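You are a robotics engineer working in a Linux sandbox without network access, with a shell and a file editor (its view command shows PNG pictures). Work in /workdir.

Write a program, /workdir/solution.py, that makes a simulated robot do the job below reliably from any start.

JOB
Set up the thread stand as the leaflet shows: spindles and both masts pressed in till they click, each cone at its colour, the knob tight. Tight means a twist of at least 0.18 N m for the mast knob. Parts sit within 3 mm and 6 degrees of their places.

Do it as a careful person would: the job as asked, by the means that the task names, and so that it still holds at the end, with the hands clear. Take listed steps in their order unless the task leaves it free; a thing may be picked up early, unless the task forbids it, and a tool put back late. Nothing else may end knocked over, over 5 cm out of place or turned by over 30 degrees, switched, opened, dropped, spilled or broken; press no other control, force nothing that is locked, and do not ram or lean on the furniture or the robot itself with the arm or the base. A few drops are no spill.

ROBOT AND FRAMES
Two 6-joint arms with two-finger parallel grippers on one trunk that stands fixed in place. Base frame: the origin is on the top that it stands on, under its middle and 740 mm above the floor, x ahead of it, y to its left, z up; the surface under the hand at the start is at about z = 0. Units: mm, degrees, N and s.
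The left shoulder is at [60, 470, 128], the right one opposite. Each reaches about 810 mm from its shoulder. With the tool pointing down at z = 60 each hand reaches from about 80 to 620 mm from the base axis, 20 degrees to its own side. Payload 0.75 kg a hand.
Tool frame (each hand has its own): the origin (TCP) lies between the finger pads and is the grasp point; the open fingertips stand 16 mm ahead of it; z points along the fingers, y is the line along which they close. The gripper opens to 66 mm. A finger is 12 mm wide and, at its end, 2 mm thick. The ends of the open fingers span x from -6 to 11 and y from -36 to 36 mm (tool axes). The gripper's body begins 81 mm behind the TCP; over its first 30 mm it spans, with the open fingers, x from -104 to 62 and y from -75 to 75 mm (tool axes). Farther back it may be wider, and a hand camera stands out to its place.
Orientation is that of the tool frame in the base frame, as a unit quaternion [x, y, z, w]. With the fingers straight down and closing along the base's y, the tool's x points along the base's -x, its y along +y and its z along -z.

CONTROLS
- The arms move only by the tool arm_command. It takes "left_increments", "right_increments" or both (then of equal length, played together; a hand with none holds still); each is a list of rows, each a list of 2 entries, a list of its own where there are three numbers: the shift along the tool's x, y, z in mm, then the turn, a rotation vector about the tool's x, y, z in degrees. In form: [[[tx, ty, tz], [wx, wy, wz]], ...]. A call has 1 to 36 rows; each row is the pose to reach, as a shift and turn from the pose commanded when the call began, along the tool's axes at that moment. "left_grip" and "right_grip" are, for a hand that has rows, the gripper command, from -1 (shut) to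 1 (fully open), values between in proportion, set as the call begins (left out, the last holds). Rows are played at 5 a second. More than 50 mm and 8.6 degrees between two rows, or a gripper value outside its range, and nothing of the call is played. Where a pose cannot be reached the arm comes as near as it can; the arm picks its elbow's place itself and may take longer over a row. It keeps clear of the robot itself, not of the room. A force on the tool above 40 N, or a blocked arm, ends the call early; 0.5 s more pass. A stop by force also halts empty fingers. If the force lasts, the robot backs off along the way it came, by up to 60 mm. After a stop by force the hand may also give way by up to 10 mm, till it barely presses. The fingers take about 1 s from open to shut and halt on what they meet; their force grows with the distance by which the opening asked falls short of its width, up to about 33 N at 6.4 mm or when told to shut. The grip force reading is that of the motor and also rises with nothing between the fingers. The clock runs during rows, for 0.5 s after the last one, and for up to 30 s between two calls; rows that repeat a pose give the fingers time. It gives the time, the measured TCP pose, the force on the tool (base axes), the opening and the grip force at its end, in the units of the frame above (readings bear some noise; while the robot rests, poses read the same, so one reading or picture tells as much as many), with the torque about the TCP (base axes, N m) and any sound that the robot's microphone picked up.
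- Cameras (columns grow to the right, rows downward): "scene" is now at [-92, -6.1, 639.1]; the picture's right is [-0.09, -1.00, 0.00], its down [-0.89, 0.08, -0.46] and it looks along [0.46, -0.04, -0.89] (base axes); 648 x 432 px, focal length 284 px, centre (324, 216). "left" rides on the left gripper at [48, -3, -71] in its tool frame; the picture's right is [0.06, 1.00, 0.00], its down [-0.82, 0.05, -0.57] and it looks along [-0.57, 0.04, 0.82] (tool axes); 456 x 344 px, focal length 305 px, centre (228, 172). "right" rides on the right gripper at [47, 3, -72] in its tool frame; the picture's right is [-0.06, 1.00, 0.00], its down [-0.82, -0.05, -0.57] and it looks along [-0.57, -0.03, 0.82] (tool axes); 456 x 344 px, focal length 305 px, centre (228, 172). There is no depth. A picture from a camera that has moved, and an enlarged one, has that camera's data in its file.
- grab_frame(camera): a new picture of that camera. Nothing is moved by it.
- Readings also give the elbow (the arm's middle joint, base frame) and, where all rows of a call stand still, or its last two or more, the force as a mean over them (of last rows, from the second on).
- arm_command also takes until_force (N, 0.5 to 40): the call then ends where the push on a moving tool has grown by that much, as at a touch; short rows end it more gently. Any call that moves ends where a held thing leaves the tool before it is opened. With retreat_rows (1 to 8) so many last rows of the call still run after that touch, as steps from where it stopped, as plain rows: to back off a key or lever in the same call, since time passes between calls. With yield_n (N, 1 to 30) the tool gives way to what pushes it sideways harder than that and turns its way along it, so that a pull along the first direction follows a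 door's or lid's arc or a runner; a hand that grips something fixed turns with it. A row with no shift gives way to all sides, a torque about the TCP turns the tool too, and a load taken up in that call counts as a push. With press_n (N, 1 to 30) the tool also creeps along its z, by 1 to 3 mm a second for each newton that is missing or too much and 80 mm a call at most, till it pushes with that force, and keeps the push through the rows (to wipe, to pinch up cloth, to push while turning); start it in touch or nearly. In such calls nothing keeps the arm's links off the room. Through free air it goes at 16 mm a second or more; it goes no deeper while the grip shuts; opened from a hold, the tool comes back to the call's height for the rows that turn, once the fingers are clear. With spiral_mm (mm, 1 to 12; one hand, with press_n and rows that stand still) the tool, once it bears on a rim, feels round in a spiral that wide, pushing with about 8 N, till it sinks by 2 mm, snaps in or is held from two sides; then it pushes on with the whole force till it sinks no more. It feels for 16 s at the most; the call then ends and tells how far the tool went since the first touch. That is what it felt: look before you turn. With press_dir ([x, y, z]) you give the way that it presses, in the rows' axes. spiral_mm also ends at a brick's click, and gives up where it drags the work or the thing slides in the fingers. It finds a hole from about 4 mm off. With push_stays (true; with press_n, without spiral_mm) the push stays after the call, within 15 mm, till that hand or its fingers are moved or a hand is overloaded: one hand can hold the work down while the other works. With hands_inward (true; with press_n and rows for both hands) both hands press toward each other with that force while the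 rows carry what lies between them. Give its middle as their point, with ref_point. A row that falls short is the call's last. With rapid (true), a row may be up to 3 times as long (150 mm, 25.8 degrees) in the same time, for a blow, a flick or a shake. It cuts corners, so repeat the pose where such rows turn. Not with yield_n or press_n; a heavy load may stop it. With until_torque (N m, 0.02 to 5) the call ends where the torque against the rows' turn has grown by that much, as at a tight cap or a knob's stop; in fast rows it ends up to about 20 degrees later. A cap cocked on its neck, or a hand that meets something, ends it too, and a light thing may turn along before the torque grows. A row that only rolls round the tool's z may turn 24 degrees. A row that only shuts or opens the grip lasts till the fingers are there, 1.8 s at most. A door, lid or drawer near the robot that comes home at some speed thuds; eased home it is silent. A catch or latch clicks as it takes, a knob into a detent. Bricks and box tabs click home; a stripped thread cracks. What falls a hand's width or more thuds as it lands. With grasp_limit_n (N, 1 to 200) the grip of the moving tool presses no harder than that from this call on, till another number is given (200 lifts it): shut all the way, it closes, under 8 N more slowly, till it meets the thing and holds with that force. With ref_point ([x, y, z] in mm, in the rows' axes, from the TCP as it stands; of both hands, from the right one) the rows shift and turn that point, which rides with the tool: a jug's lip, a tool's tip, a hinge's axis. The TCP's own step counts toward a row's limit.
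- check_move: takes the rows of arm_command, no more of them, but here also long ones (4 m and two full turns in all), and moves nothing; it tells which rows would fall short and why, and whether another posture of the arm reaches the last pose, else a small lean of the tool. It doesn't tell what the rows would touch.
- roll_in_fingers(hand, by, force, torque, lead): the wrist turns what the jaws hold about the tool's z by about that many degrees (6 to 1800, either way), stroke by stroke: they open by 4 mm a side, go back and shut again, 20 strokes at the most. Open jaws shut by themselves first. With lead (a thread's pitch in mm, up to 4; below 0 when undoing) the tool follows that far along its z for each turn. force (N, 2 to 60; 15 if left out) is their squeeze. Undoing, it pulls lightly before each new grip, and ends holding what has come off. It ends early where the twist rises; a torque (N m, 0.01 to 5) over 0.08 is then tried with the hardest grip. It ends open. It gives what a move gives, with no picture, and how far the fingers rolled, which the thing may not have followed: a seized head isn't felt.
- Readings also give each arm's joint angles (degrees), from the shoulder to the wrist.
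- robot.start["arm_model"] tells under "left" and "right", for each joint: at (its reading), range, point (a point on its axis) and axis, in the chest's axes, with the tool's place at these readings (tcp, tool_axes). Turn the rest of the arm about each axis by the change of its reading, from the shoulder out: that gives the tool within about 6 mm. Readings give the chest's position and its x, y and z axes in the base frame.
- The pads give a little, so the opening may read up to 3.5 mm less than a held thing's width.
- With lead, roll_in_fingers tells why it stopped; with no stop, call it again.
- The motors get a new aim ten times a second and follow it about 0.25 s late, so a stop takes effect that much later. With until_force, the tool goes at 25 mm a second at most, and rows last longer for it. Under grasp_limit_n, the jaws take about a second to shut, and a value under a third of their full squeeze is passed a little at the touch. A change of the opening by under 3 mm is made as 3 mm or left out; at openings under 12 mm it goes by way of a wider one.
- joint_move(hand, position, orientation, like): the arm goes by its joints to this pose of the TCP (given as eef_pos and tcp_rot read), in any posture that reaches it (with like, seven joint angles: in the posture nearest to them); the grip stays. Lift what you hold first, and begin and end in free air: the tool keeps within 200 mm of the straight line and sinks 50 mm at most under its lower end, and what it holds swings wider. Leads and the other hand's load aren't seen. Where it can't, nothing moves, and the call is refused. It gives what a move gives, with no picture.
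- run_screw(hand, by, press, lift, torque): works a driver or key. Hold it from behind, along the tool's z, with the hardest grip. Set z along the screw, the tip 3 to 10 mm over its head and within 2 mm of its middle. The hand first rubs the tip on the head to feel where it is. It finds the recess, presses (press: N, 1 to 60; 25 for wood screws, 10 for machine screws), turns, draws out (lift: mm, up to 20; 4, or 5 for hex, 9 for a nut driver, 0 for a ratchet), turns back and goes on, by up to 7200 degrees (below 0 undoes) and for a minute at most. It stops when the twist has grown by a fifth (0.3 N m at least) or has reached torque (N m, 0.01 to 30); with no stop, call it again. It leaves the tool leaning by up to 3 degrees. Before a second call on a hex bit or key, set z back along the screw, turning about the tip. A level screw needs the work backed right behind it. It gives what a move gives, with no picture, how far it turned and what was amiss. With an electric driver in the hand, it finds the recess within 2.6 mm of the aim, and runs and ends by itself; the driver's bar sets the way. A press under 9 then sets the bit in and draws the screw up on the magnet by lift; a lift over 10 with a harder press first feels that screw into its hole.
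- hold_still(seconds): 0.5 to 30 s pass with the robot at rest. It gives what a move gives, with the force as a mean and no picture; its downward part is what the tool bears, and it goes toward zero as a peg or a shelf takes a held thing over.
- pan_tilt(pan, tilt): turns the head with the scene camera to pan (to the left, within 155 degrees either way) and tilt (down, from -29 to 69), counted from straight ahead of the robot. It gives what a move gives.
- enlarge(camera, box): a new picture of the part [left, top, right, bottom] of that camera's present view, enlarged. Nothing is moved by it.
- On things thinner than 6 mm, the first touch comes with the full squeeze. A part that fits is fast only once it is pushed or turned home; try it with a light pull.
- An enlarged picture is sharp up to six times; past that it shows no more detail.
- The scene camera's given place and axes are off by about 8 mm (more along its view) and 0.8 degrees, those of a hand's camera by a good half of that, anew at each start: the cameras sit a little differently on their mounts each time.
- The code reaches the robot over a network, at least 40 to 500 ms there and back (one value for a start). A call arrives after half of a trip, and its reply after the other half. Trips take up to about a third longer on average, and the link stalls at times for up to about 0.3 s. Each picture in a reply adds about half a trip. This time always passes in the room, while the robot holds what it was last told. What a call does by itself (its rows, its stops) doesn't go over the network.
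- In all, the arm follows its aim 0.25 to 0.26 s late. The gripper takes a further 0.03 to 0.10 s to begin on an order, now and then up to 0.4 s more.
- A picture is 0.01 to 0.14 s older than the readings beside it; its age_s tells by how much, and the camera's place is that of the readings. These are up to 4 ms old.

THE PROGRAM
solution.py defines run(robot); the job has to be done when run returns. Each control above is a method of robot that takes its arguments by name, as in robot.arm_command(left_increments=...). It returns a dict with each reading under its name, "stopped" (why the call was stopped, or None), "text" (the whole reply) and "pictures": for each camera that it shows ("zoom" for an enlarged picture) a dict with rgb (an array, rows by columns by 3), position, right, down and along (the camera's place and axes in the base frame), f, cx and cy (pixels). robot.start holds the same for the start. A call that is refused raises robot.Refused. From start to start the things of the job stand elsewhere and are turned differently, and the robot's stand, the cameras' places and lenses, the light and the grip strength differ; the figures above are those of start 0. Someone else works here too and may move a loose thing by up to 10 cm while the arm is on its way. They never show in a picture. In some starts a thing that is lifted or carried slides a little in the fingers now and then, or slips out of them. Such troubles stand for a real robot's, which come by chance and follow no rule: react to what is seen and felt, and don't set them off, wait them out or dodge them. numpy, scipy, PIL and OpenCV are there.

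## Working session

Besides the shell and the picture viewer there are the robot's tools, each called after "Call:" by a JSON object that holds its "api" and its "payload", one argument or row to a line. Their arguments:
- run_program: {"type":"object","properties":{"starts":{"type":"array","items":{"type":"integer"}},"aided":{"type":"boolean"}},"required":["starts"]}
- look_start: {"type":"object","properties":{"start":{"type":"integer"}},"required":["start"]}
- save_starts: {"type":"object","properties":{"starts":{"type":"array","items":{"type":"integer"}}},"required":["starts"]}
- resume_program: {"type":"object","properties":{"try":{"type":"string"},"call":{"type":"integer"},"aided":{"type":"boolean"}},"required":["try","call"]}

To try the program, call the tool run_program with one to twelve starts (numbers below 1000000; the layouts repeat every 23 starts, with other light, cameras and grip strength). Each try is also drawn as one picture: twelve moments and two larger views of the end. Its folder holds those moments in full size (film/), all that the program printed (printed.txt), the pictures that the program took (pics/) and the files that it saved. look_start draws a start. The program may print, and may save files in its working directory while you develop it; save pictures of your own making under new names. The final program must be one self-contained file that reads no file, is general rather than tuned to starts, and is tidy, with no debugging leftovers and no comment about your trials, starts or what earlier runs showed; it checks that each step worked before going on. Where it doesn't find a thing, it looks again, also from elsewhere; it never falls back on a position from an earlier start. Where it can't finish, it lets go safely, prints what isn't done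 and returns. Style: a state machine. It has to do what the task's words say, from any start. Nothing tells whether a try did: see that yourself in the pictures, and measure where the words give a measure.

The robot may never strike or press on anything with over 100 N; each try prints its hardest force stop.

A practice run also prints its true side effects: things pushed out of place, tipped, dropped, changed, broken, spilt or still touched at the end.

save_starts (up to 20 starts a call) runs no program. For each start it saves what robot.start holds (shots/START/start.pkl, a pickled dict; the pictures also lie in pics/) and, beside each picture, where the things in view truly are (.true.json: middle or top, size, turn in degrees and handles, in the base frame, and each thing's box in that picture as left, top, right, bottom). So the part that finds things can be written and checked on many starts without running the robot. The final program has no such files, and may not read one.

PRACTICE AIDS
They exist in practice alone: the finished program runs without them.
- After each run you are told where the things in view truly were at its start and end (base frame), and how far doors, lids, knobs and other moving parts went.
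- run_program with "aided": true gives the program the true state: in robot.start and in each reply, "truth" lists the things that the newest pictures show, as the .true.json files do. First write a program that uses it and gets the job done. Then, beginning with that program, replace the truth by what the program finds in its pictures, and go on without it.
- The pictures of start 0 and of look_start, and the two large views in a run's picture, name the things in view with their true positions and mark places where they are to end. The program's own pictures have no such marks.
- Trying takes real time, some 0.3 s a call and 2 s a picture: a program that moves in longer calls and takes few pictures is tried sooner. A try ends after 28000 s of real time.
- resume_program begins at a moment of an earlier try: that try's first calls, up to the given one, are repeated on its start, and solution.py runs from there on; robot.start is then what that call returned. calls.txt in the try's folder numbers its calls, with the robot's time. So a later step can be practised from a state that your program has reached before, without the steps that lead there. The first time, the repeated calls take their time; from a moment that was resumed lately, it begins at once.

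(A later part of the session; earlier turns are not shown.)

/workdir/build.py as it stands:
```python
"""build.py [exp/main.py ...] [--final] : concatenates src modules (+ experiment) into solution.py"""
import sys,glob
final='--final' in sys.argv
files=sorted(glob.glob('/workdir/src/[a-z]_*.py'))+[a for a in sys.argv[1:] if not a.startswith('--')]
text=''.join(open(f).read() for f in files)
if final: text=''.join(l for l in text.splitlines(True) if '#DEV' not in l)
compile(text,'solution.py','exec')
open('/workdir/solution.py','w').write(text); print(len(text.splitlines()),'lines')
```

Call:
{"api": "run_program", "payload": {
  "starts": [205,21]
}}

```text
start 205: the program ran to its end; ended at 416 s after 214 calls; force stops 0; side effects: none; picture: runs/072_start205/film.png
truly, at the start (base frame, mm): thread stand base middle [337.0, 19.0, 20.0], turned -95.0 degrees; cone holder middle [541.0, -21.0, 16.0], turned 67.0 degrees; overlock cone middle [413.0, 276.0, 48.0], turned 179.0 degrees; cone holder middle [101.0, -99.0, 16.0], turned -73.0 degrees; overlock cone middle [327.0, 301.0, 48.0], turned 72.0 degrees; cone holder middle [463.0, 29.0, 16.0], turned 75.0 degrees; overlock cone middle [403.0, 487.0, 48.0], turned 56.0 degrees; cone holder middle [366.0, -344.0, 16.0], turned -54.0 degrees; overlock cone middle [266.0, 491.0, 48.0], turned 101.0 degrees; thread guide bar middle [227.0, 33.0, 7.0], turned -90.0 degrees; spindle middle [584.0, -137.0, 59.0], turned -122.0 degrees; spindle middle [563.0, -169.0, 59.0], turned -122.0 degrees; spindle middle [543.0, -201.0, 59.0], turned -122.0 degrees; spindle middle [523.0, -234.0, 59.0], turned -122.0 degrees; lower mast middle [502.0, -268.0, 83.0], turned -122.0 degrees;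 mast extension middle [426.0, -248.0, 58.0], turned -62.0 degrees
truly, at the end (base frame, mm): thread stand base middle [321.0, -113.0, 20.0], turned -100.0 degrees; cone holder middle [541.0, -21.0, 16.0], turned 67.0 degrees; overlock cone middle [413.0, 276.0, 48.0], turned 179.0 degrees; cone holder middle [101.0, -99.0, 16.0], turned -73.0 degrees; overlock cone middle [327.0, 301.0, 48.0], turned 72.0 degrees; cone holder middle [463.0, 29.0, 16.0], turned 75.0 degrees; overlock cone middle [403.0, 487.0, 48.0], turned 56.0 degrees; cone holder middle [366.0, -344.0, 16.0], turned -54.0 degrees; overlock cone middle [266.0, 491.0, 48.0], turned 101.0 degrees; thread guide bar middle [227.0, 33.0, 7.0], turned -90.0 degrees; spindle middle [349.0, 29.0, 56.0], turned -155.0 degrees; spindle middle [335.0, -55.0, 56.0], turned 139.0 degrees; spindle middle [315.0, -173.0, 56.0], turned 157.0 degrees; spindle middle [300.0, -257.0, 56.0], turned -86.0 degrees; lower mast middle [502.0, -268.0, 83.0], turned -123.0 degrees; mast extension middle [426.0, -248.0, 58.0], turned -62.0 degrees
Not done: 4 x cone holder, 4 x cone, 1 x lower mast, 1 x mast extension, 1 x guide bar, 1 x knob

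start 21: the program ran to its end; ended at 461 s after 223 calls; force stops 0; side effects: none; picture: runs/072_start21/film.png
truly, at the start (base frame, mm): thread stand base middle [337.0, 19.0, 20.0], turned -95.0 degrees; cone holder middle [541.0, -21.0, 16.0], turned 67.0 degrees; overlock cone middle [413.0, 276.0, 48.0], turned 179.0 degrees; cone holder middle [101.0, -99.0, 16.0], turned -73.0 degrees; overlock cone middle [327.0, 301.0, 48.0], turned 72.0 degrees; cone holder middle [463.0, 29.0, 16.0], turned 75.0 degrees; overlock cone middle [403.0, 487.0, 48.0], turned 56.0 degrees; cone holder middle [366.0, -344.0, 16.0], turned -54.0 degrees; overlock cone middle [266.0, 491.0, 48.0], turned 101.0 degrees; thread guide bar middle [227.0, 33.0, 7.0], turned -90.0 degrees; spindle middle [584.0, -137.0, 59.0], turned -122.0 degrees; spindle middle [563.0, -169.0, 59.0], turned -122.0 degrees; spindle middle [543.0, -201.0, 59.0], turned -122.0 degrees; spindle middle [523.0, -234.0, 59.0], turned -122.0 degrees; lower mast middle [502.0, -268.0, 83.0], turned -122.0 degrees; mast extension middle [426.0, -248.0, 58.0], turned -62.0 degrees
truly, at the end (base frame, mm): thread stand base middle [306.0, -112.0, 20.0], turned -94.0 degrees; cone holder middle [541.0, -21.0, 16.0], turned 67.0 degrees; overlock cone middle [413.0, 276.0, 48.0], turned 179.0 degrees; cone holder middle [101.0, -99.0, 16.0], turned -73.0 degrees; overlock cone middle [327.0, 301.0, 48.0], turned 72.0 degrees; cone holder middle [463.0, 29.0, 16.0], turned 75.0 degrees; overlock cone middle [403.0, 487.0, 48.0], turned 56.0 degrees; cone holder middle [366.0, -344.0, 16.0], turned -54.0 degrees; overlock cone middle [266.0, 491.0, 48.0], turned 101.0 degrees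; thread guide bar middle [197.0, 3.0, 7.0], turned -90.0 degrees; spindle middle [319.0, 32.0, 56.0], turned -168.0 degrees; spindle middle [313.0, -53.0, 56.0], turned 152.0 degrees; spindle middle [305.0, -172.0, 56.0], turned 161.0 degrees; spindle middle [299.0, -257.0, 56.0], turned -79.0 degrees; lower mast middle [500.0, -268.0, 83.0], turned -122.0 degrees; mast extension middle [426.0, -248.0, 58.0], turned -62.0 degrees
Not done: 4 x cone holder, 4 x cone, 1 x lower mast, 1 x mast extension, 1 x guide bar, 1 x knob
```

```bash
cd /workdir && cp -r src src_bak18 && python3 build.py --final && python3 unused.py; awk 'length>120' solution.py | wc -l; grep -nE "#DEV|pickle|TRACE|truth|open\(" solution.py; python3 -c "import solution; print('ok')"; cp solution.py final_073.py; diff final_070.py solution.py
```

```text
2693 lines
def __str__ 1133
undefined set()
0
ok
641a642,648
> def lid(box, spacing=10.0):
>     """Points all over a box's top, too close together for a thin rod to pass between them."""
>     x, y, half_x, half_y, _, _, top = box
>     xs, ys = (np.linspace(-h, h, int(2 * h / spacing) + 2) for h in (half_x, half_y))
>     return np.array([(x + u, y + v, top) for u in xs for v in ys])
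> 
> 
756a764,766
> CAMERA = block(20, 14, -95, -62, x=44)
> HOUSING = block(41, 24, -145, -85, x=-65)
> WRIST = rod(34, -200, -120)
758,761c768,769
< # Points all over the hand but for its fingers: rail, wrist, camera and the housing opposite it.
< PALM = np.vstack([skin(solid) for solid in (
<     RAIL, block(12, 56, -120, -78), rod(34, -200, -120), block(20, 14, -95, -62, x=44),
<     block(41, 24, -145, -85, x=-65), block(41, 12, -145, -85, x=-65))])
---
> # Points all over the hand but for its fingers.
> PALM = np.vstack([skin(WRIST)] + [points(box) for box in (RAIL, CAMERA, HOUSING) for points in (skin, lid)])
2281a2290,2291
>         if thing.slot:
>             self.world.rack.pose = shifted(self.world.rack.pose, (at - thing.pose)[:3, 3] * (1, 1, 0))
2635a2646,2647
>         if span <= 4 and not Thing(kind, at).shows_in(view):
>             return at   # too much of it is hidden to better what is known
```

Call:
{"api": "run_program", "payload": {
  "starts": [212,213,214,215,216,217,218,219,220,221,222,223]
}}

```text
start 212: the program ran to its end; ended at 1133 s after 609 calls; force stops 0; side effects: none; picture: runs/073_start212/film.png
truly, at the start (base frame, mm): thread stand base middle [373.0, 34.0, 20.0], turned -96.0 degrees; cone holder middle [158.0, -109.0, 16.0], turned 161.0 degrees; overlock cone middle [414.0, 300.0, 48.0], turned 146.0 degrees; cone holder middle [186.0, -306.0, 16.0], turned -32.0 degrees; overlock cone middle [203.0, 277.0, 48.0], turned 85.0 degrees; cone holder middle [579.0, -158.0, 16.0], turned -119.0 degrees; overlock cone middle [353.0, 442.0, 48.0], turned 8.0 degrees; cone holder middle [161.0, -202.0, 16.0], turned 148.0 degrees; overlock cone middle [184.0, 375.0, 48.0], turned -147.0 degrees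; thread guide bar middle [156.0, 81.0, 7.0], turned -122.0 degrees; spindle middle [393.0, -229.0, 59.0], turned -87.0 degrees; spindle middle [395.0, -267.0, 59.0], turned -87.0 degrees; spindle middle [397.0, -305.0, 59.0], turned -87.0 degrees; spindle middle [399.0, -343.0, 59.0], turned -87.0 degrees; lower mast middle [401.0, -383.0, 83.0], turned -87.0 degrees; mast extension middle [334.0, -301.0, 58.0], turned -53.0 degrees
truly, at the end (base frame, mm): thread stand base middle [293.0, -96.0, 20.0], turned -102.0 degrees; overlock cone middle [327.0, 44.0, 75.0], turned 120.0 degrees; cone holder middle [284.0, -155.0, 39.0], turned -101.0 degrees; overlock cone middle [310.0, -38.0, 75.0], turned 133.0 degrees; overlock cone middle [285.0, -156.0, 75.0], turned -123.0 degrees; overlock cone middle [265.0, -238.0, 75.0], turned -128.0 degrees; thread guide bar middle [296.0, -97.0, 248.0], turned -103.0 degrees; spindle middle [327.0, 45.0, 56.0], turned -114.0 degrees; lower mast middle [296.0, -96.0, 90.0], turned -13.0 degrees; mast extension middle [296.0, -96.0, 209.0], turned -12.0 degrees; mast knob middle [296.0, -96.0, 264.0], turned -1.0 degrees; spindle block middle [397.0, -307.0, 13.0], turned -87.0 degrees; leaflet middle [596.0, 290.0, 133.0], turned -96.0 degrees
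The knob is tight, at a twist of 0.36 N m.
The thread stand is set up.

start 213: the program ran to its end; ended at 1026 s after 565 calls; force stops 0; side effects: none; picture: runs/073_start213/film.png
truly, at the start (base frame, mm): thread stand base middle [306.0, 46.0, 20.0], turned -84.0 degrees; cone holder middle [508.0, -382.0, 16.0], turned 14.0 degrees; overlock cone middle [421.0, 300.0, 48.0], turned -96.0 degrees; cone holder middle [290.0, -214.0, 16.0], turned 61.0 degrees; overlock cone middle [295.0, 314.0, 48.0], turned -78.0 degrees; cone holder middle [425.0, -7.0, 16.0], turned -89.0 degrees; overlock cone middle [427.0, 388.0, 48.0], turned -13.0 degrees; cone holder middle [209.0, -314.0, 16.0], turned -70.0 degrees; overlock cone middle [341.0, 496.0, 48.0], turned -160.0 degrees; thread guide bar middle [151.0, 111.0, 7.0], turned -78.0 degrees; spindle middle [426.0, -130.0, 59.0], turned -61.0 degrees; spindle middle [445.0, -164.0, 59.0], turned -61.0 degrees; spindle middle [463.0, -197.0, 59.0], turned -61.0 degrees; spindle middle [481.0, -230.0, 59.0], turned -61.0 degrees; lower mast middle [501.0, -265.0, 83.0], turned -61.0 degrees; mast extension middle [386.0, -357.0, 58.0], turned -119.0 degrees
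truly, at the end (base frame, mm): thread stand base middle [319.0, -108.0, 20.0], turned -71.0 degrees; cone holder middle [369.0, -244.0, 39.0], turned 33.0 degrees; overlock cone middle [276.0, 31.0, 75.0], turned -137.0 degrees; overlock cone middle [303.0, -49.0, 75.0], turned -74.0 degrees; overlock cone middle [342.0, -165.0, 75.0], turned -10.0 degrees; cone holder middle [342.0, -164.0, 39.0], turned -79.0 degrees; overlock cone middle [369.0, -243.0, 75.0], turned 23.0 degrees; thread guide bar middle [323.0, -107.0, 248.0], turned -72.0 degrees; spindle middle [275.0, 30.0, 56.0], turned -12.0 degrees; lower mast middle [322.0, -107.0, 90.0], turned -71.0 degrees; mast extension middle [322.0, -107.0, 209.0], turned -72.0 degrees; mast knob middle [322.0, -107.0, 264.0], turned -124.0 degrees; leaflet middle [611.0, 300.0, 133.0], turned -97.0 degrees; spindle block middle [464.0, -199.0, 13.0], turned -62.0 degrees
The knob is tight, at a twist of 0.37 N m.
The thread stand is set up.

start 214: the program ran to its end; ended at 1333 s after 588 calls; force stops 0; side effects: none; picture: runs/073_start214/film.png
truly, at the start (base frame, mm): thread stand base middle [522.0, -22.0, 20.0], turned -11.0 degrees; cone holder middle [547.0, -221.0, 16.0], turned 141.0 degrees; overlock cone middle [356.0, 182.0, 48.0], turned -120.0 degrees; cone holder middle [146.0, -122.0, 16.0], turned 164.0 degrees; overlock cone middle [242.0, 272.0, 48.0], turned 4.0 degrees; cone holder middle [137.0, 0.0, 16.0], turned -39.0 degrees; overlock cone middle [318.0, 394.0, 48.0], turned -52.0 degrees; cone holder middle [283.0, -173.0, 16.0], turned 109.0 degrees; overlock cone middle [300.0, 494.0, 48.0], turned 2.0 degrees; thread guide bar middle [269.0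, 42.0, 7.0], turned -93.0 degrees; spindle middle [419.0, -210.0, 59.0], turned -91.0 degrees; spindle middle [418.0, -248.0, 59.0], turned -91.0 degrees; spindle middle [418.0, -286.0, 59.0], turned -91.0 degrees; spindle middle [417.0, -324.0, 59.0], turned -91.0 degrees; lower mast middle [416.0, -364.0, 83.0], turned -91.0 degrees; mast extension middle [292.0, -346.0, 58.0], turned -112.0 degrees
truly, at the end (base frame, mm): thread stand base middle [261.0, -85.0, 20.0], turned 24.0 degrees; overlock cone middle [127.0, -141.0, 75.0], turned 174.0 degrees; overlock cone middle [206.0, -106.0, 75.0], turned 27.0 degrees; overlock cone middle [315.0, -59.0, 75.0], turned -44.0 degrees; cone holder middle [392.0, -24.0, 39.0], turned 73.0 degrees; overlock cone middle [392.0, -25.0, 75.0], turned -124.0 degrees; thread guide bar middle [259.0, -82.0, 248.0], turned 24.0 degrees; lower mast middle [259.0, -82.0, 90.0], turned -66.0 degrees; mast extension middle [259.0, -82.0, 209.0], turned -66.0 degrees; mast knob middle [259.0, -82.0, 264.0], turned 34.0 degrees; leaflet middle [543.0, 294.0, 133.0], turned -85.0 degrees; spindle block middle [417.0, -288.0, 13.0], turned -91.0 degrees
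The knob is tight, at a twist of 0.34 N m.
The thread stand is set up.

start 215: the program ran to its end; ended at 1175 s after 586 calls; force stops 0; side effects: none; picture: runs/073_start215/film.png
truly, at the start (base frame, mm): thread stand base middle [334.0, 42.0, 20.0], turned -92.0 degrees; cone holder middle [214.0, -410.0, 16.0], turned 47.0 degrees; overlock cone middle [432.0, 299.0, 48.0], turned -99.0 degrees; cone holder middle [554.0, -193.0, 16.0], turned -17.0 degrees; overlock cone middle [248.0, 281.0, 48.0], turned 104.0 degrees; cone holder middle [465.0, -7.0, 16.0], turned 113.0 degrees; overlock cone middle [379.0, 465.0, 48.0], turned 37.0 degrees; cone holder middle [163.0, -306.0, 16.0], turned -17.0 degrees; overlock cone middle [233.0, 486.0, 48.0], turned 21.0 degrees; thread guide bar middle [194.0, 29.0, 7.0], turned 107.0 degrees; spindle middle [401.0, -258.0, 59.0], turned -89.0 degrees; spindle middle [402.0, -296.0, 59.0], turned -89.0 degrees; spindle middle [403.0, -334.0, 59.0], turned -89.0 degrees; spindle middle [403.0, -372.0, 59.0], turned -89.0 degrees; lower mast middle [404.0, -412.0, 83.0], turned -89.0 degrees; mast extension middle [335.0, -352.0, 58.0], turned -71.0 degrees
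truly, at the end (base frame, mm): thread stand base middle [229.0, -71.0, 20.0], turned -58.0 degrees; cone holder middle [264.0, -121.0, 39.0], turned -11.0 degrees; overlock cone middle [155.0, 55.0, 75.0], turned -158.0 degrees; cone holder middle [309.0, -192.0, 39.0], turned -30.0 degrees; overlock cone middle [201.0, -19.0, 75.0], turned 76.0 degrees; overlock cone middle [263.0, -122.0, 75.0], turned -6.0 degrees; cone holder middle [200.0, -19.0, 39.0], turned -89.0 degrees; overlock cone middle [310.0, -192.0, 75.0], turned -36.0 degrees; thread guide bar middle [232.0, -69.0, 248.0], turned 122.0 degrees; spindle middle [155.0, 54.0, 56.0], turned -44.0 degrees; lower mast middle [232.0, -69.0, 90.0], turned -58.0 degrees; mast extension middle [232.0, -69.0, 209.0], turned -58.0 degrees; mast knob middle [232.0, -69.0, 264.0], turned -142.0 degrees; spindle block middle [401.0, -336.0, 13.0], turned -88.0 degrees; leaflet middle [616.0, 362.0, 133.0], turned -94.0 degrees
The knob is tight, at a twist of 0.35 N m.
The thread stand is set up.

start 216: the program ran to its end; ended at 1070 s after 576 calls; force stops 0; side effects: none; picture: runs/073_start216/film.png
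truly, at the start (base frame, mm): thread stand base middle [425.0, -77.0, 20.0], turned 156.0 degrees; cone holder middle [30.0, -221.0, 16.0], turned -129.0 degrees; overlock cone middle [327.0, 184.0, 48.0], turned -107.0 degrees; cone holder middle [211.0, -281.0, 16.0], turned 49.0 degrees; overlock cone middle [182.0, 206.0, 48.0], turned -95.0 degrees; cone holder middle [121.0, 13.0, 16.0], turned -20.0 degrees; overlock cone middle [337.0, 341.0, 48.0], turned -122.0 degrees; cone holder middle [110.0, -294.0, 16.0], turned 22.0 degrees; overlock cone middle [230.0, 326.0, 48.0], turned 57.0 degrees; thread guide bar middle [196.0, -1.0, 7.0], turned -92.0 degrees; spindle middle [444.0, -273.0, 59.0], turned -116.0 degrees; spindle middle [428.0, -307.0, 59.0], turned -116.0 degrees; spindle middle [411.0, -342.0, 59.0], turned -116.0 degrees; spindle middle [395.0, -376.0, 59.0], turned -116.0 degrees; lower mast middle [377.0, -412.0, 83.0], turned -116.0 degrees; mast extension middle [214.0, -386.0, 58.0], turned -70.0 degrees
truly, at the end (base frame, mm): thread stand base middle [292.0, -96.0, 20.0], turned 177.0 degrees; overlock cone middle [438.0, -107.0, 75.0], turned 146.0 degrees; cone holder middle [437.0, -107.0, 39.0], turned 46.0 degrees; overlock cone middle [353.0, -103.0, 75.0], turned 159.0 degrees; cone holder middle [352.0, -103.0, 39.0], turned -53.0 degrees; overlock cone middle [232.0, -97.0, 75.0], turned -154.0 degrees; cone holder middle [232.0, -97.0, 39.0], turned 125.0 degrees; overlock cone middle [146.0, -92.0, 75.0], turned 129.0 degrees; thread guide bar middle [292.0, -99.0, 248.0], turned -3.0 degrees; lower mast middle [292.0, -99.0, 90.0], turned -93.0 degrees; mast extension middle [292.0, -99.0, 209.0], turned 87.0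 degrees; mast knob middle [292.0, -99.0, 264.0], turned -9.0 degrees; spindle block middle [411.0, -343.0, 13.0], turned -116.0 degrees; leaflet middle [571.0, 317.0, 133.0], turned -84.0 degrees
The knob is tight, at a twist of 0.33 N m.
The thread stand is set up.

start 217: the program ran to its end; ended at 1620 s after 703 calls; force stops 0; side effects: none; picture: runs/073_start217/film.png
truly, at the start (base frame, mm): thread stand base middle [319.0, 30.0, 20.0], turned -88.0 degrees; cone holder middle [573.0, -75.0, 16.0], turned -138.0 degrees; overlock cone middle [408.0, 299.0, 48.0], turned -112.0 degrees; cone holder middle [310.0, -393.0, 16.0], turned 117.0 degrees; overlock cone middle [201.0, 227.0, 48.0], turned -170.0 degrees; cone holder middle [490.0, -12.0, 16.0], turned 71.0 degrees; overlock cone middle [467.0, 405.0, 48.0], turned 171.0 degrees; cone holder middle [311.0, -210.0, 16.0], turned -103.0 degrees; overlock cone middle [260.0, 486.0, 48.0], turned 119.0 degrees; thread guide bar middle [174.0, -23.0, 7.0], turned -75.0 degrees; spindle middle [447.0, -203.0, 59.0], turned -107.0 degrees; spindle middle [436.0, -239.0, 59.0], turned -107.0 degrees; spindle middle [425.0, -275.0, 59.0], turned -107.0 degrees; spindle middle [415.0, -312.0, 59.0], turned -107.0 degrees; lower mast middle [403.0, -350.0, 83.0], turned -107.0 degrees; mast extension middle [259.0, -281.0, 58.0], turned -77.0 degrees
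truly, at the end (base frame, mm): thread stand base middle [208.0, -84.0, 20.0], turned -148.0 degrees; overlock cone middle [333.0, -10.0, 75.0], turned -155.0 degrees; overlock cone middle [261.0, -55.0, 75.0], turned -154.0 degrees; overlock cone middle [159.0, -120.0, 75.0], turned 98.0 degrees; overlock cone middle [85.0, -165.0, 75.0], turned 151.0 degrees; thread guide bar middle [210.0, -87.0, 248.0], turned 32.0 degrees; lower mast middle [210.0, -87.0, 90.0], turned -58.0 degrees; mast extension middle [210.0, -87.0, 209.0], turned -58.0 degrees; mast knob middle [210.0, -87.0, 264.0], turned 61.0 degrees; spindle block middle [426.0, -279.0, 13.0], turned -107.0 degrees; leaflet middle [627.0, 361.0, 133.0], turned -93.0 degrees
place: the left arm was stopped: stopped in row 23 (left hand): the held thing left the tool; the commanded pose is now the measured one
place: the right arm was stopped: stopped in row 28 (right hand): the held thing left the tool; the commanded pose is now the measured one
inspect: the spindle is not in its place
The knob is tight, at a twist of 0.33 N m.
The thread stand is set up.

start 218: the program ran to its end; ended at 1570 s after 679 calls; force stops 0; side effects: none; picture: runs/073_start218/film.png
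truly, at the start (base frame, mm): thread stand base middle [331.0, 21.0, 20.0], turned -89.0 degrees; cone holder middle [468.0, -108.0, 16.0], turned 80.0 degrees; overlock cone middle [381.0, 348.0, 48.0], turned -115.0 degrees; cone holder middle [178.0, -223.0, 16.0], turned 110.0 degrees; overlock cone middle [151.0, 295.0, 48.0], turned -175.0 degrees; cone holder middle [265.0, -229.0, 16.0], turned 80.0 degrees; overlock cone middle [445.0, 472.0, 48.0], turned -92.0 degrees; cone holder middle [97.0, -50.0, 16.0], turned -4.0 degrees; overlock cone middle [218.0, 414.0, 48.0], turned 110.0 degrees; thread guide bar middle [234.0, 30.0, 7.0], turned -86.0 degrees; spindle middle [473.0, -232.0, 59.0], turned -64.0 degrees; spindle middle [489.0, -266.0, 59.0], turned -64.0 degrees; spindle middle [506.0, -300.0, 59.0], turned -64.0 degrees; spindle middle [522.0, -335.0, 59.0], turned -64.0 degrees; lower mast middle [539.0, -371.0, 83.0], turned -64.0 degrees; mast extension middle [260.0, -386.0, 58.0], turned -52.0 degrees
truly, at the end (base frame, mm): thread stand base middle [361.0, -144.0, 20.0], turned -78.0 degrees; overlock cone middle [335.0, -3.0, 75.0], turned -179.0 degrees; cone holder middle [377.0, -202.0, 39.0], turned 92.0 degrees; overlock cone middle [352.0, -86.0, 75.0], turned 92.0 degrees; overlock cone middle [377.0, -203.0, 75.0], turned 146.0 degrees; cone holder middle [395.0, -285.0, 39.0], turned -66.0 degrees; overlock cone middle [395.0, -286.0, 75.0], turned 52.0 degrees; thread guide bar middle [234.0, 30.0, 7.0], turned -86.0 degrees; spindle middle [394.0, -285.0, 56.0], turned -62.0 degrees; lower mast middle [544.0, -370.0, 83.0], turned -64.0 degrees; mast extension middle [260.0, -386.0, 58.0], turned -52.0 degrees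; mast knob middle [338.0, -387.0, 9.0], turned 28.0 degrees; spindle block middle [504.0, -304.0, 13.0], turned -63.0 degrees; leaflet middle [631.0, 254.0, 133.0], turned -99.0 degrees
place: the right arm was stopped: stopped in row 6 (right hand): the held thing left the tool; the commanded pose is now the measured one
place: the left arm was stopped: stopped in row 7 (left hand): the held thing left the tool; the commanded pose is now the measured one
place: the right arm was stopped: stopped in row 7 (right hand): the held thing left the tool; the commanded pose is now the measured one
pick: the lower mast is not where it was
pick: the knob is not where it was
choose: no hand can get the lower mast to its place
choose: no hand can get the lower mast to its place
choose: no hand can get the lower mast to its place
choose: no hand can get the lower mast to its place
choose: no hand can get the lower mast to its place
choose: no hand can get the lower mast to its place
choose: no hand can get the lower mast to its place
Not done: 1 x lower mast, 1 x mast extension, 1 x guide bar, 1 x knob

start 219: the program ran to its end; ended at 1086 s after 576 calls; force stops 0; side effects: none; picture: runs/073_start219/film.png
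truly, at the start (base frame, mm): thread stand base middle [323.0, -30.0, 20.0], turned -85.0 degrees; cone holder middle [51.0, -118.0, 16.0], turned 96.0 degrees; overlock cone middle [339.0, 237.0, 48.0], turned -58.0 degrees; cone holder middle [549.0, -245.0, 16.0], turned 82.0 degrees; overlock cone middle [141.0, 203.0, 48.0], turned -110.0 degrees; cone holder middle [129.0, -298.0, 16.0], turned -129.0 degrees; overlock cone middle [237.0, 293.0, 48.0], turned 43.0 degrees; cone holder middle [215.0, -332.0, 16.0], turned -87.0 degrees; overlock cone middle [134.0, 305.0, 48.0], turned 160.0 degrees; thread guide bar middle [161.0, -36.0, 7.0], turned 79.0 degrees; spindle middle [336.0, -276.0, 59.0], turned -83.0 degrees; spindle middle [341.0, -313.0, 59.0], turned -83.0 degrees; spindle middle [345.0, -351.0, 59.0], turned -83.0 degrees; spindle middle [350.0, -389.0, 59.0], turned -83.0 degrees; lower mast middle [354.0, -429.0, 83.0], turned -83.0 degrees; mast extension middle [272.0, -312.0, 58.0], turned -94.0 degrees
truly, at the end (base frame, mm): thread stand base middle [256.0, -83.0, 20.0], turned -106.0 degrees; overlock cone middle [299.0, 57.0, 75.0], turned -74.0 degrees; overlock cone middle [275.0, -28.0, 75.0], turned -156.0 degrees; cone holder middle [299.0, 55.0, 39.0], turned 80.0 degrees; overlock cone middle [242.0, -144.0, 75.0], turned 73.0 degrees; cone holder middle [275.0, -27.0, 39.0], turned -88.0 degrees; overlock cone middle [219.0, -222.0, 75.0], turned 174.0 degrees; thread guide bar middle [259.0, -84.0, 248.0], turned 74.0 degrees; spindle middle [299.0, 55.0, 56.0], turned -118.0 degrees; spindle middle [219.0, -223.0, 56.0], turned -25.0 degrees; lower mast middle [259.0, -84.0, 90.0], turned -16.0 degrees; mast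 extension middle [259.0, -84.0, 209.0], turned -106.0 degrees; mast knob middle [259.0, -84.0, 264.0], turned -1.0 degrees; spindle block middle [343.0, -354.0, 13.0], turned -82.0 degrees; leaflet middle [544.0, 191.0, 133.0], turned -100.0 degrees
pick: the left hand found no clear way
The knob is tight, at a twist of 0.33 N m.
The thread stand is set up.

start 220: the program ran to its end; ended at 1208 s after 603 calls; force stops 0; side effects: none; picture: runs/073_start220/film.png
truly, at the start (base frame, mm): thread stand base middle [361.0, 32.0, 20.0], turned -95.0 degrees; cone holder middle [174.0, -303.0, 16.0], turned 44.0 degrees; overlock cone middle [450.0, 278.0, 48.0], turned -105.0 degrees; cone holder middle [619.0, -217.0, 16.0], turned -16.0 degrees; overlock cone middle [175.0, 300.0, 48.0], turned 107.0 degrees; cone holder middle [586.0, -99.0, 16.0], turned 124.0 degrees; overlock cone middle [416.0, 399.0, 48.0], turned 158.0 degrees; cone holder middle [483.0, -118.0, 16.0], turned 62.0 degrees; overlock cone middle [226.0, 466.0, 48.0], turned 131.0 degrees; thread guide bar middle [209.0, 13.0, 7.0], turned 74.0 degrees; spindle middle [406.0, -204.0, 59.0], turned -92.0 degrees; spindle middle [404.0, -242.0, 59.0], turned -92.0 degrees; spindle middle [403.0, -280.0, 59.0], turned -92.0 degrees; spindle middle [402.0, -318.0, 59.0], turned -92.0 degrees; lower mast middle [400.0, -358.0, 83.0], turned -92.0 degrees; mast extension middle [222.0, -232.0, 58.0], turned -86.0 degrees
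truly, at the end (base frame, mm): thread stand base middle [188.0, -54.0, 20.0], turned -134.0 degrees; cone holder middle [292.0, 47.0, 39.0], turned 151.0 degrees; overlock cone middle [293.0, 47.0, 75.0], turned -134.0 degrees; overlock cone middle [233.0, -13.0, 75.0], turned -152.0 degrees; overlock cone middle [150.0, -99.0, 75.0], turned 85.0 degrees; overlock cone middle [89.0, -162.0, 75.0], turned -167.0 degrees; thread guide bar middle [191.0, -57.0, 248.0], turned 46.0 degrees; spindle middle [291.0, 48.0, 56.0], turned -119.0 degrees; lower mast middle [191.0, -57.0, 90.0], turned -44.0 degrees; mast extension middle [191.0, -57.0, 209.0], turned -44.0 degrees; mast knob middle [191.0, -57.0, 264.0], turned 58.0 degrees; spindle block middle [401.0, -284.0, 13.0], turned -91.0 degrees; leaflet middle [636.0, 272.0, 133.0], turned -85.0 degrees
pick: the guide bar is not where it was
haul: the right arm was stopped: stopped in row 4 (right hand): the held thing left the tool; the commanded pose is now the measured one
The knob is tight, at a twist of 0.35 N m.
The thread stand is set up.

start 221: the program ran to its end; ended at 1164 s after 592 calls; force stops 0; side effects: none; picture: runs/073_start221/film.png
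truly, at the start (base frame, mm): thread stand base middle [434.0, -5.0, 20.0], turned 174.0 degrees; cone holder middle [84.0, -329.0, 16.0], turned -56.0 degrees; overlock cone middle [292.0, 140.0, 48.0], turned -24.0 degrees; cone holder middle [238.0, -264.0, 16.0], turned -150.0 degrees; overlock cone middle [280.0, 265.0, 48.0], turned 12.0 degrees; cone holder middle [48.0, -178.0, 16.0], turned 87.0 degrees; overlock cone middle [307.0, 393.0, 48.0], turned -91.0 degrees; cone holder middle [269.0, -145.0, 16.0], turned 114.0 degrees; overlock cone middle [114.0, 342.0, 48.0], turned -97.0 degrees; thread guide bar middle [188.0, -14.0, 7.0], turned -91.0 degrees; spindle middle [351.0, -187.0, 59.0], turned -62.0 degrees; spindle middle [368.0, -221.0, 59.0], turned -62.0 degrees; spindle middle [386.0, -254.0, 59.0], turned -62.0 degrees; spindle middle [403.0, -288.0, 59.0], turned -62.0 degrees; lower mast middle [422.0, -324.0, 83.0], turned -62.0 degrees; mast extension middle [331.0, -420.0, 58.0], turned -78.0 degrees
truly, at the end (base frame, mm): thread stand base middle [270.0, -86.0, 20.0], turned -172.0 degrees; cone holder middle [127.0, -110.0, 39.0], turned 57.0 degrees; overlock cone middle [415.0, -69.0, 75.0], turned -91.0 degrees; cone holder middle [414.0, -70.0, 39.0], turned -153.0 degrees; overlock cone middle [330.0, -83.0, 75.0], turned 35.0 degrees; overlock cone middle [211.0, -99.0, 75.0], turned -98.0 degrees; cone holder middle [211.0, -98.0, 39.0], turned 92.0 degrees; overlock cone middle [127.0, -109.0, 75.0], turned 45.0 degrees; thread guide bar middle [270.0, -90.0, 248.0], turned 8.0 degrees; spindle middle [127.0, -110.0, 56.0], turned -23.0 degrees; lower mast middle [270.0, -90.0, 90.0], turned 8.0 degrees; mast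 extension middle [270.0, -90.0, 209.0], turned 8.0 degrees; mast knob middle [270.0, -90.0, 264.0], turned 46.0 degrees; leaflet middle [491.0, 300.0, 133.0], turned -85.0 degrees; spindle block middle [386.0, -257.0, 13.0], turned -62.0 degrees
place: the right arm was stopped: stopped in row 7 (right hand): the held thing left the tool; the commanded pose is now the measured one
The knob is tight, at a twist of 0.35 N m.
The thread stand is set up.

start 222: the program ran to its end; ended at 3958 s after 1437 calls; force stops 0; side effects: none; picture: runs/073_start222/film.png
truly, at the start (base frame, mm): thread stand base middle [350.0, 52.0, 20.0], turned -90.0 degrees; cone holder middle [560.0, -91.0, 16.0], turned -152.0 degrees; overlock cone middle [347.0, 336.0, 48.0], turned -83.0 degrees; cone holder middle [331.0, -212.0, 16.0], turned 44.0 degrees; overlock cone middle [191.0, 249.0, 48.0], turned -32.0 degrees; cone holder middle [22.0, -218.0, 16.0], turned 47.0 degrees; overlock cone middle [257.0, 348.0, 48.0], turned -163.0 degrees; cone holder middle [315.0, -481.0, 16.0], turned -147.0 degrees; overlock cone middle [238.0, 511.0, 48.0], turned 124.0 degrees; thread guide bar middle [149.0, 34.0, 7.0], turned -66.0 degrees; spindle middle [410.0, -197.0, 59.0], turned -88.0 degrees; spindle middle [412.0, -235.0, 59.0], turned -88.0 degrees; spindle middle [413.0, -273.0, 59.0], turned -88.0 degrees; spindle middle [415.0, -311.0, 59.0], turned -88.0 degrees; lower mast middle [416.0, -351.0, 83.0], turned -88.0 degrees; mast extension middle [359.0, -339.0, 58.0], turned -57.0 degrees
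truly, at the end (base frame, mm): thread stand base middle [187.0, -48.0, 20.0], turned -130.0 degrees; overlock cone middle [284.0, 60.0, 75.0], turned -123.0 degrees; overlock cone middle [229.0, -4.0, 75.0], turned -58.0 degrees; overlock cone middle [151.0, -98.0, 75.0], turned -141.0 degrees; cone holder middle [96.0, -162.0, 39.0], turned -69.0 degrees; overlock cone middle [97.0, -163.0, 75.0], turned 171.0 degrees; thread guide bar middle [190.0, -51.0, 248.0], turned -130.0 degrees; spindle middle [282.0, 61.0, 56.0], turned -115.0 degrees; lower mast middle [190.0, -51.0, 90.0], turned -40.0 degrees; mast extension middle [190.0, -51.0, 209.0], turned -40.0 degrees; mast knob middle [190.0, -51.0, 264.0], turned -79.0 degrees; spindle block middle [413.0, -275.0, 13.0], turned -87.0 degrees; leaflet middle [620.0, 221.0, 133.0], turned -103.0 degrees
haul: the base is not where it was
place: the spindle does not go into its place
survey: the right arm was stopped: stopped in row 7 (right hand): the held thing left the tool; the commanded pose is now the measured one
inspect: the spindle is not in its place
hunt: the spindle is nowhere to be seen
hunt: the spindle is nowhere to be seen
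hunt: the spindle is nowhere to be seen
pick: the spindle is not where it was
pick: the cone holder is not where it was
The knob is tight, at a twist of 0.36 N m.
The thread stand is set up.

start 223: the program ran to its end; ended at 1125 s after 590 calls; force stops 0; side effects: none; picture: runs/073_start223/film.png
truly, at the start (base frame, mm): thread stand base middle [329.0, 25.0, 20.0], turned -99.0 degrees; cone holder middle [123.0, -28.0, 16.0], turned 155.0 degrees; overlock cone middle [309.0, 311.0, 48.0], turned 180.0 degrees; cone holder middle [524.0, -375.0, 16.0], turned 86.0 degrees; overlock cone middle [102.0, 177.0, 48.0], turned 177.0 degrees; cone holder middle [111.0, 76.0, 16.0], turned 150.0 degrees; overlock cone middle [402.0, 341.0, 48.0], turned 86.0 degrees; cone holder middle [462.0, -228.0, 16.0], turned -84.0 degrees; overlock cone middle [134.0, 278.0, 48.0], turned -164.0 degrees; thread guide bar middle [223.0, 19.0, 7.0], turned -91.0 degrees; spindle middle [350.0, -225.0, 59.0], turned -94.0 degrees; spindle middle [348.0, -263.0, 59.0], turned -94.0 degrees; spindle middle [345.0, -301.0, 59.0], turned -94.0 degrees; spindle middle [343.0, -338.0, 59.0], turned -94.0 degrees; lower mast middle [340.0, -378.0, 83.0], turned -94.0 degrees; mast extension middle [274.0, -252.0, 58.0], turned -58.0 degrees
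truly, at the end (base frame, mm): thread stand base middle [226.0, -78.0, 20.0], turned -118.0 degrees; overlock cone middle [297.0, 49.0, 75.0], turned 152.0 degrees; overlock cone middle [257.0, -25.0, 75.0], turned -166.0 degrees; overlock cone middle [202.0, -134.0, 75.0], turned 73.0 degrees; overlock cone middle [162.0, -209.0, 75.0], turned -86.0 degrees; thread guide bar middle [229.0, -79.0, 248.0], turned 62.0 degrees; spindle middle [297.0, 49.0, 56.0], turned -118.0 degrees; lower mast middle [229.0, -79.0, 90.0], turned -28.0 degrees; mast extension middle [229.0, -79.0, 209.0], turned -28.0 degrees; mast knob middle [229.0, -79.0, 264.0], turned 60.0 degrees; spindle block middle [343.0, -304.0, 13.0], turned -93.0 degrees; leaflet middle [596.0, 257.0, 133.0], turned -97.0 degrees
haul: the right arm was stopped: stopped in row 4 (right hand): the held thing left the tool; the commanded pose is now the measured one
The knob is tight, at a twist of 0.33 N m.
The thread stand is set up.
```

```bash
cd /workdir && ls runs/073_start218 runs/073_start218/film && cat runs/073_start218/printed.txt && ls runs/073_start218/pics | wc -l && tail -n 60 runs/073_start218/calls.txt | cut -c1-200; cmp solution.py final_073.py
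```

```text
runs/073_start218:
calls.txt
film
film.png
pics
printed.txt
solution.py

runs/073_start218/film:
00_0s.png
01_46s.png
02_103s.png
03_150s.png
04_213s.png
05_344s.png
06_475s.png
07_750s.png
08_876s.png
09_1064s.png
10_1350s.png
11_1570s.png
place: the right arm was stopped: stopped in row 6 (right hand): the held thing left the tool; the commanded pose is now the measured one
place: the left arm was stopped: stopped in row 7 (left hand): the held thing left the tool; the commanded pose is now the measured one
place: the right arm was stopped: stopped in row 7 (right hand): the held thing left the tool; the commanded pose is now the measured one
pick: the lower mast is not where it was
pick: the knob is not where it was
choose: no hand can get the lower mast to its place
choose: no hand can get the lower mast to its place
choose: no hand can get the lower mast to its place
choose: no hand can get the lower mast to its place
choose: no hand can get the lower mast to its place
choose: no hand can get the lower mast to its place
choose: no hand can get the lower mast to its place
Not done: 1 x lower mast, 1 x mast extension, 1 x guide bar, 1 x knob
472
620 1380.0 s enlarge
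621 1380.1 s enlarge
622 1380.2 s enlarge
623 1380.3 s enlarge
624 1380.4 s enlarge
625 1380.5 s enlarge
626 1386.1 s arm_command
627 1386.2 s grab_frame
628 1388.8 s arm_command
629 1388.8 s grab_frame
630 1396.1 s arm_command
631 1396.1 s grab_frame
632 1418.6 s arm_command
633 1420.0 s arm_command
634 1425.4 s arm_command
635 1425.4 s enlarge
636 1425.5 s enlarge
637 1425.6 s enlarge
638 1425.7 s enlarge
639 1425.8 s enlarge
640 1425.8 s enlarge
641 1431.6 s arm_command
642 1431.7 s grab_frame
643 1434.3 s arm_command
644 1434.4 s grab_frame
645 1441.6 s arm_command
646 1441.7 s grab_frame
647 1465.5 s arm_command
648 1466.9 s arm_command
649 1472.3 s arm_command
650 1472.3 s enlarge
651 1472.4 s enlarge
652 1472.5 s enlarge
653 1472.5 s enlarge
654 1472.6 s enlarge
655 1472.7 s enlarge
656 1478.3 s arm_command
657 1478.4 s grab_frame
658 1481.0 s arm_command
659 1481.0 s grab_frame
660 1488.3 s arm_command
661 1488.3 s grab_frame
662 1513.0 s arm_command
663 1514.4 s arm_command
664 1519.8 s arm_command
665 1519.9 s enlarge
666 1520.0 s enlarge
667 1520.0 s enlarge
668 1520.1 s enlarge
669 1520.2 s enlarge
670 1520.3 s enlarge
671 1526.1 s arm_command
672 1526.1 s grab_frame
673 1528.6 s arm_command
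674 1528.6 s grab_frame
675 1536.5 s arm_command
676 1536.5 s grab_frame
677 1562.6 s arm_command
678 1564.0 s arm_command
679 1569.6 s arm_command
```

View /workdir/runs/073_start218/film.png

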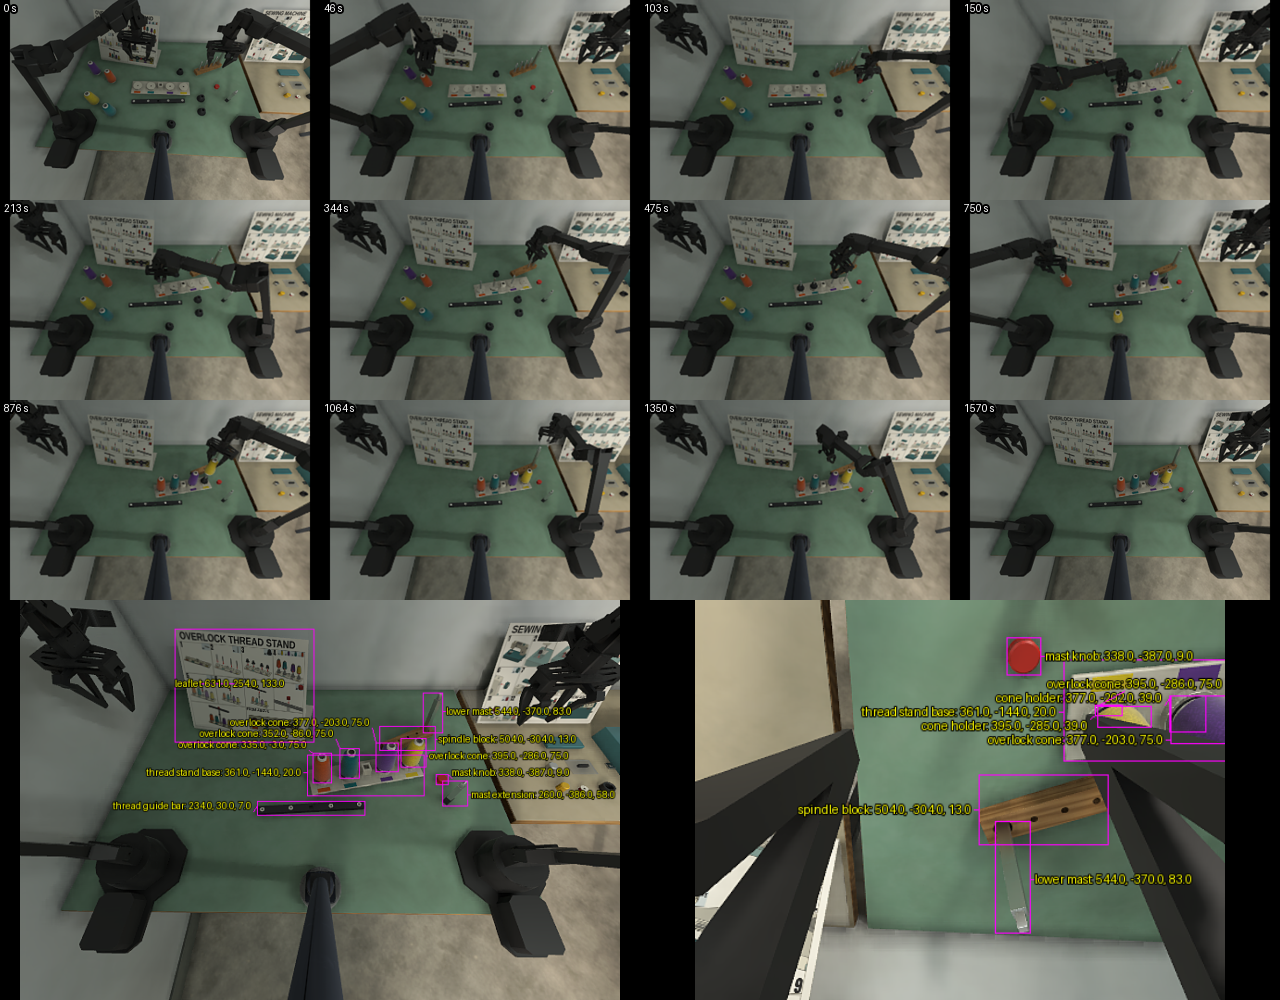

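```bash
cd /workdir && awk '$2>=930 && $2<=1300' runs/073_start218/calls.txt | awk '{printf "%s:%s:%s ", $1,$2,substr($4,1,4)} END{print ""}'; ls runs/073_start218/pics | grep -v json | sed -n '130,200p' | tr '\n' ' '; cat mont.py | head -30
```

```text
504:954.2:arm_ 505:954.3:grab 506:959.2:arm_ 507:964.0:arm_ 508:964.0:grab 509:969.8:arm_ 510:975.2:arm_ 511:975.2:grab 512:1002.3:arm_ 513:1002.4:grab 514:1005.4:arm_ 515:1005.5:grab 516:1012.7:arm_ 517:1012.8:grab 518:1033.7:arm_ 519:1033.8:grab 520:1045.4:arm_ 521:1045.4:grab 522:1048.1:arm_ 523:1048.1:grab 524:1050.9:arm_ 525:1051.0:grab 526:1064.5:arm_ 527:1064.5:grab 528:1065.7:arm_ 529:1065.8:grab 530:1067.4:arm_ 531:1067.5:grab 532:1082.8:arm_ 533:1082.8:grab 534:1096.8:arm_ 535:1096.8:grab 536:1098.8:arm_ 537:1098.9:grab 538:1102.1:arm_ 539:1102.1:grab 540:1115.4:arm_ 541:1115.5:grab 542:1117.5:arm_ 543:1117.5:grab 544:1120.3:arm_ 545:1120.4:grab 546:1132.8:arm_ 547:1132.8:grab 548:1138.4:arm_ 549:1138.5:grab 550:1148.4:arm_ 551:1148.4:grab 552:1150.2:arm_ 553:1150.3:grab 554:1153.5:arm_ 555:1153.5:grab 556:1166.4:arm_ 557:1166.5:grab 558:1168.0:arm_ 559:1168.0:grab 560:1169.9:arm_ 561:1169.9:grab 562:1184.9:arm_ 563:1184.9:grab 564:1197.8:arm_ 565:1197.8:grab 566:1200.2:arm_ 567:1200.3:grab 568:1207.6:arm_ 569:1207.6:grab 570:1235.7:arm_ 571:1235.7:grab 572:1237.1:arm_ 573:1238.7:arm_ 574:1242.7:arm_ 575:1242.7:enla 576:1242.8:enla 577:1242.9:enla 578:1243.0:enla 579:1243.1:enla 580:1243.2:enla 581:1248.7:arm_ 582:1248.7:grab 583:1251.2:arm_ 584:1251.2:grab 585:1258.6:arm_ 586:1258.7:grab 587:1281.5:arm_ 588:1282.8:arm_ 589:1288.8:arm_ 590:1288.9:enla 591:1289.0:enla 592:1289.0:enla 593:1289.1:enla 594:1289.2:enla 595:1289.3:enla 596:1294.8:arm_ 597:1294.9:grab 598:1297.5:arm_ 599:1297.6:grab 
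541_zoom.png 542_zoom.png 543_zoom.png 544_zoom.png 545_zoom.png 546_zoom.png 547_zoom.png 548_zoom.png 550_right.png 552_right.png 554_right.png 557_right.png 560_right.png 563_right.png 565_right.png 568_right.png 570_right.png 572_right.png 574_right.png 576_right.png 578_right.png 581_right.png 583_right.png 585_right.png 587_right.png 589_right.png 591_right.png 593_right.png 595_right.png 597_right.png 599_right.png 602_right.png 604_right.png 606_right.png 608_right.png 610_right.png 612_right.png 614_right.png 616_right.png 618_right.png 621_right.png 623_right.png 625_right.png 627_right.png 631_zoom.png 632_zoom.png 633_zoom.png 634_zoom.png 635_zoom.png 636_zoom.png 638_right.png 640_right.png 642_right.png 647_zoom.png 648_zoom.png 649_zoom.png 650_zoom.png 651_zoom.png 652_zoom.png 654_right.png 656_right.png 658_right.png 662_zoom.png 663_zoom.png 664_zoom.png 665_zoom.png 666_zoom.png 667_zoom.png 669_right.png 671_right.png 674_right.png import sys
from PIL import Image
# usage: mont.py out cols scale files...
out,cols,sc=sys.argv[1],int(sys.argv[2]),float(sys.argv[3]); fs=sys.argv[4:]
ims=[Image.open(f).convert('RGB') for f in fs]
ims=[i.resize((int(i.width*sc),int(i.height*sc)),Image.LANCZOS) for i in ims]
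w=max(i.width for i in ims);h=max(i.height for i in ims)
M=Image.new('RGB',(w*cols,h*((len(ims)+cols-1)//cols)))
for k,i in enumerate(ims): M.paste(i,((k%cols)*w,(k//cols)*h))
M.save(out)
```

```bash
cd /workdir && grep -n "^def \|^class \|    def " src/g_plan.py; sed -n '/^class Carry/,/^def plan_press/p' src/g_plan.py
```

```text
13:def clearance(hand, T, opening, obstacles, load=None):
31:def strain(hand, T):
37:def find_route(hand, A, B, opening, obstacles, load=None, margin=16.0):
41:    def needed(T):
45:    def passable(P, Q):
53:    def ways_up(T):
57:    def cost(vias):
87:def length(poses):
91:def holding(kind, spin, tilt):
97:def grasp(P, kind, spin, tilt):
104:def wide_for(kind):
108:def backed(T, by):
113:def stand_off(kind):
118:def best_spin(hand, kind, P, tilt, rise, obstacles, extra=None):
140:class Carry:
156:    def depth(self):
161:    def rise_at_pick(self):
164:    def rise_at_goal(self):
168:    def plan_placing(self, obstacles):
175:def tilts_for(thing, goal):
189:def plan_carry(thing, goal, seat, obstacles):
208:def plan_press(point, obstacles, preferred):
227:def plan_inspection(thing, obstacles):
240:def plan_looks(hand, targets, obstacles, count, margin, distances=(210, 330)):
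261:def seats_for(kind):
265:def seated(kind, base, seat):
269:def obstacles_when(world, thing, base):
278:def can_be_fitted(world, thing, at, base):
287:def spots_for(world, thing, keep_out):
305:def plan_set_aside(world, thing, base, keep_out, only_useful=False):
312:    def cost(spot):
334:def unlike(poses, count):
343:def plan_turning(thing, spots, obstacles):
357:def plan_tipping(bar, obstacles):
378:def plan_putting_down(world, carry):
393:def distance_from_row(base, T):
397:def elbow_room(kind):
408:def pulled(base, seat, to, steps):
420:class Pull:
428:def plan_pull(base, seat, to, obstacles):
446:def workable(base, slack=0.0):
453:def plan_pulls(base, goal, obstacles):
473:class Move:
476:    def __init__(self, world, goal):
490:    def is_hindered_by(self, thing, world):
502:    def swept(self):
506:def working_cost(bases):
514:def plan_move(world):
522:    def nearest(thing):
542:def due(world):
547:def free_seats(world, thing):
553:def plan_clearing(world):
564:def plan_fitting(world, things):
class Carry:
    """One hand takes a thing and sets it down at goal: on the stand at seat, in the rack, or on the table."""

    thing: Thing
    goal: np.ndarray
    seat: float
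    hand: str
    tilt: float
    cost: float = 0.0
    pick_tilt: float = 0.0
    pick_spin: float = 0.0
    place_spin: float = 0.0
    slot: tuple = None
    tries: int = 0      # how often it has been planned anew
    lowerings: int = 0  # how often the part has been lowered

    def depth(self):
        """How far the part sinks into its place."""
        kind = self.thing.kind
        return RACK.height - self.slot[2] if self.slot else 0 if self.seat is None else kind.entry - kind.seat

    def rise_at_pick(self):
        return 35 if self.thing.pose[2, 3] > 2 else 20

    def rise_at_goal(self):
        """How far above its place the part waits for a last look."""
        return self.depth() + (24 if self.goal[2, 3] < 100 else 14)

    def plan_placing(self, obstacles):
        cost, self.place_spin = best_spin(self.hand, self.thing.kind, self.goal, self.tilt,
                                          self.rise_at_goal(), obstacles)
        self.cost += cost
        return cost < np.inf


def tilts_for(thing, goal):
    """How the hand may be tilted on a part as it sets it down and as it takes it: (tilt, cost, tilt).

    The table leaves room to turn a fallen part by little over a right angle; it drops the rest of the way.
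    """
    if is_upright(thing.pose):
        low, high = thing.kind.tilts
        return [(tilt, (tilt / (30 * DEG)) ** 2, tilt) for tilt in TILTS if low - 1e-6 < tilt < high + 1e-6]
    before, after = lean_of(thing.pose), lean_of(goal)
    mean, rest = (before + after) / 2, max(before - after - 94 * DEG, 0) / 2
    return [(side * (mean + more - rest), (more / (25 * DEG)) ** 2, side * (mean + more + rest))
            for more in np.array([0, 4, -4, 8, -8, 20, -20, 35, -35]) * DEG for side in (1, -1) if rest < 11 * DEG]


def plan_carry(thing, goal, seat, obstacles):
    """The best way for one hand to carry a thing to goal; None if there is none."""
    kind, best = thing.kind, None
    for tilts, hand in itertools.product(tilts_for(thing, goal), HANDS):
        carry = Carry(thing, goal, seat, hand, *tilts)
        plan_picking = functools.partial(best_spin, hand, kind, thing.pose, carry.pick_tilt,
                                         carry.rise_at_pick(), obstacles)
        if (best and best.cost < carry.cost) or not (is_upright(thing.pose) or plan_picking()[0] < np.inf):
            continue
        if not carry.plan_placing(obstacles):
            continue
        roll = inverse(hand, grasp(goal, kind, carry.place_spin, carry.tilt))[5]
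        cost, carry.pick_spin = plan_picking(lambda T: 0.05 * abs(inverse(hand, T)[5] - roll))
        carry.cost += cost
        if carry.cost < (best.cost if best else np.inf):
            best = carry
    return best


def plan_press(point, obstacles, preferred):
```

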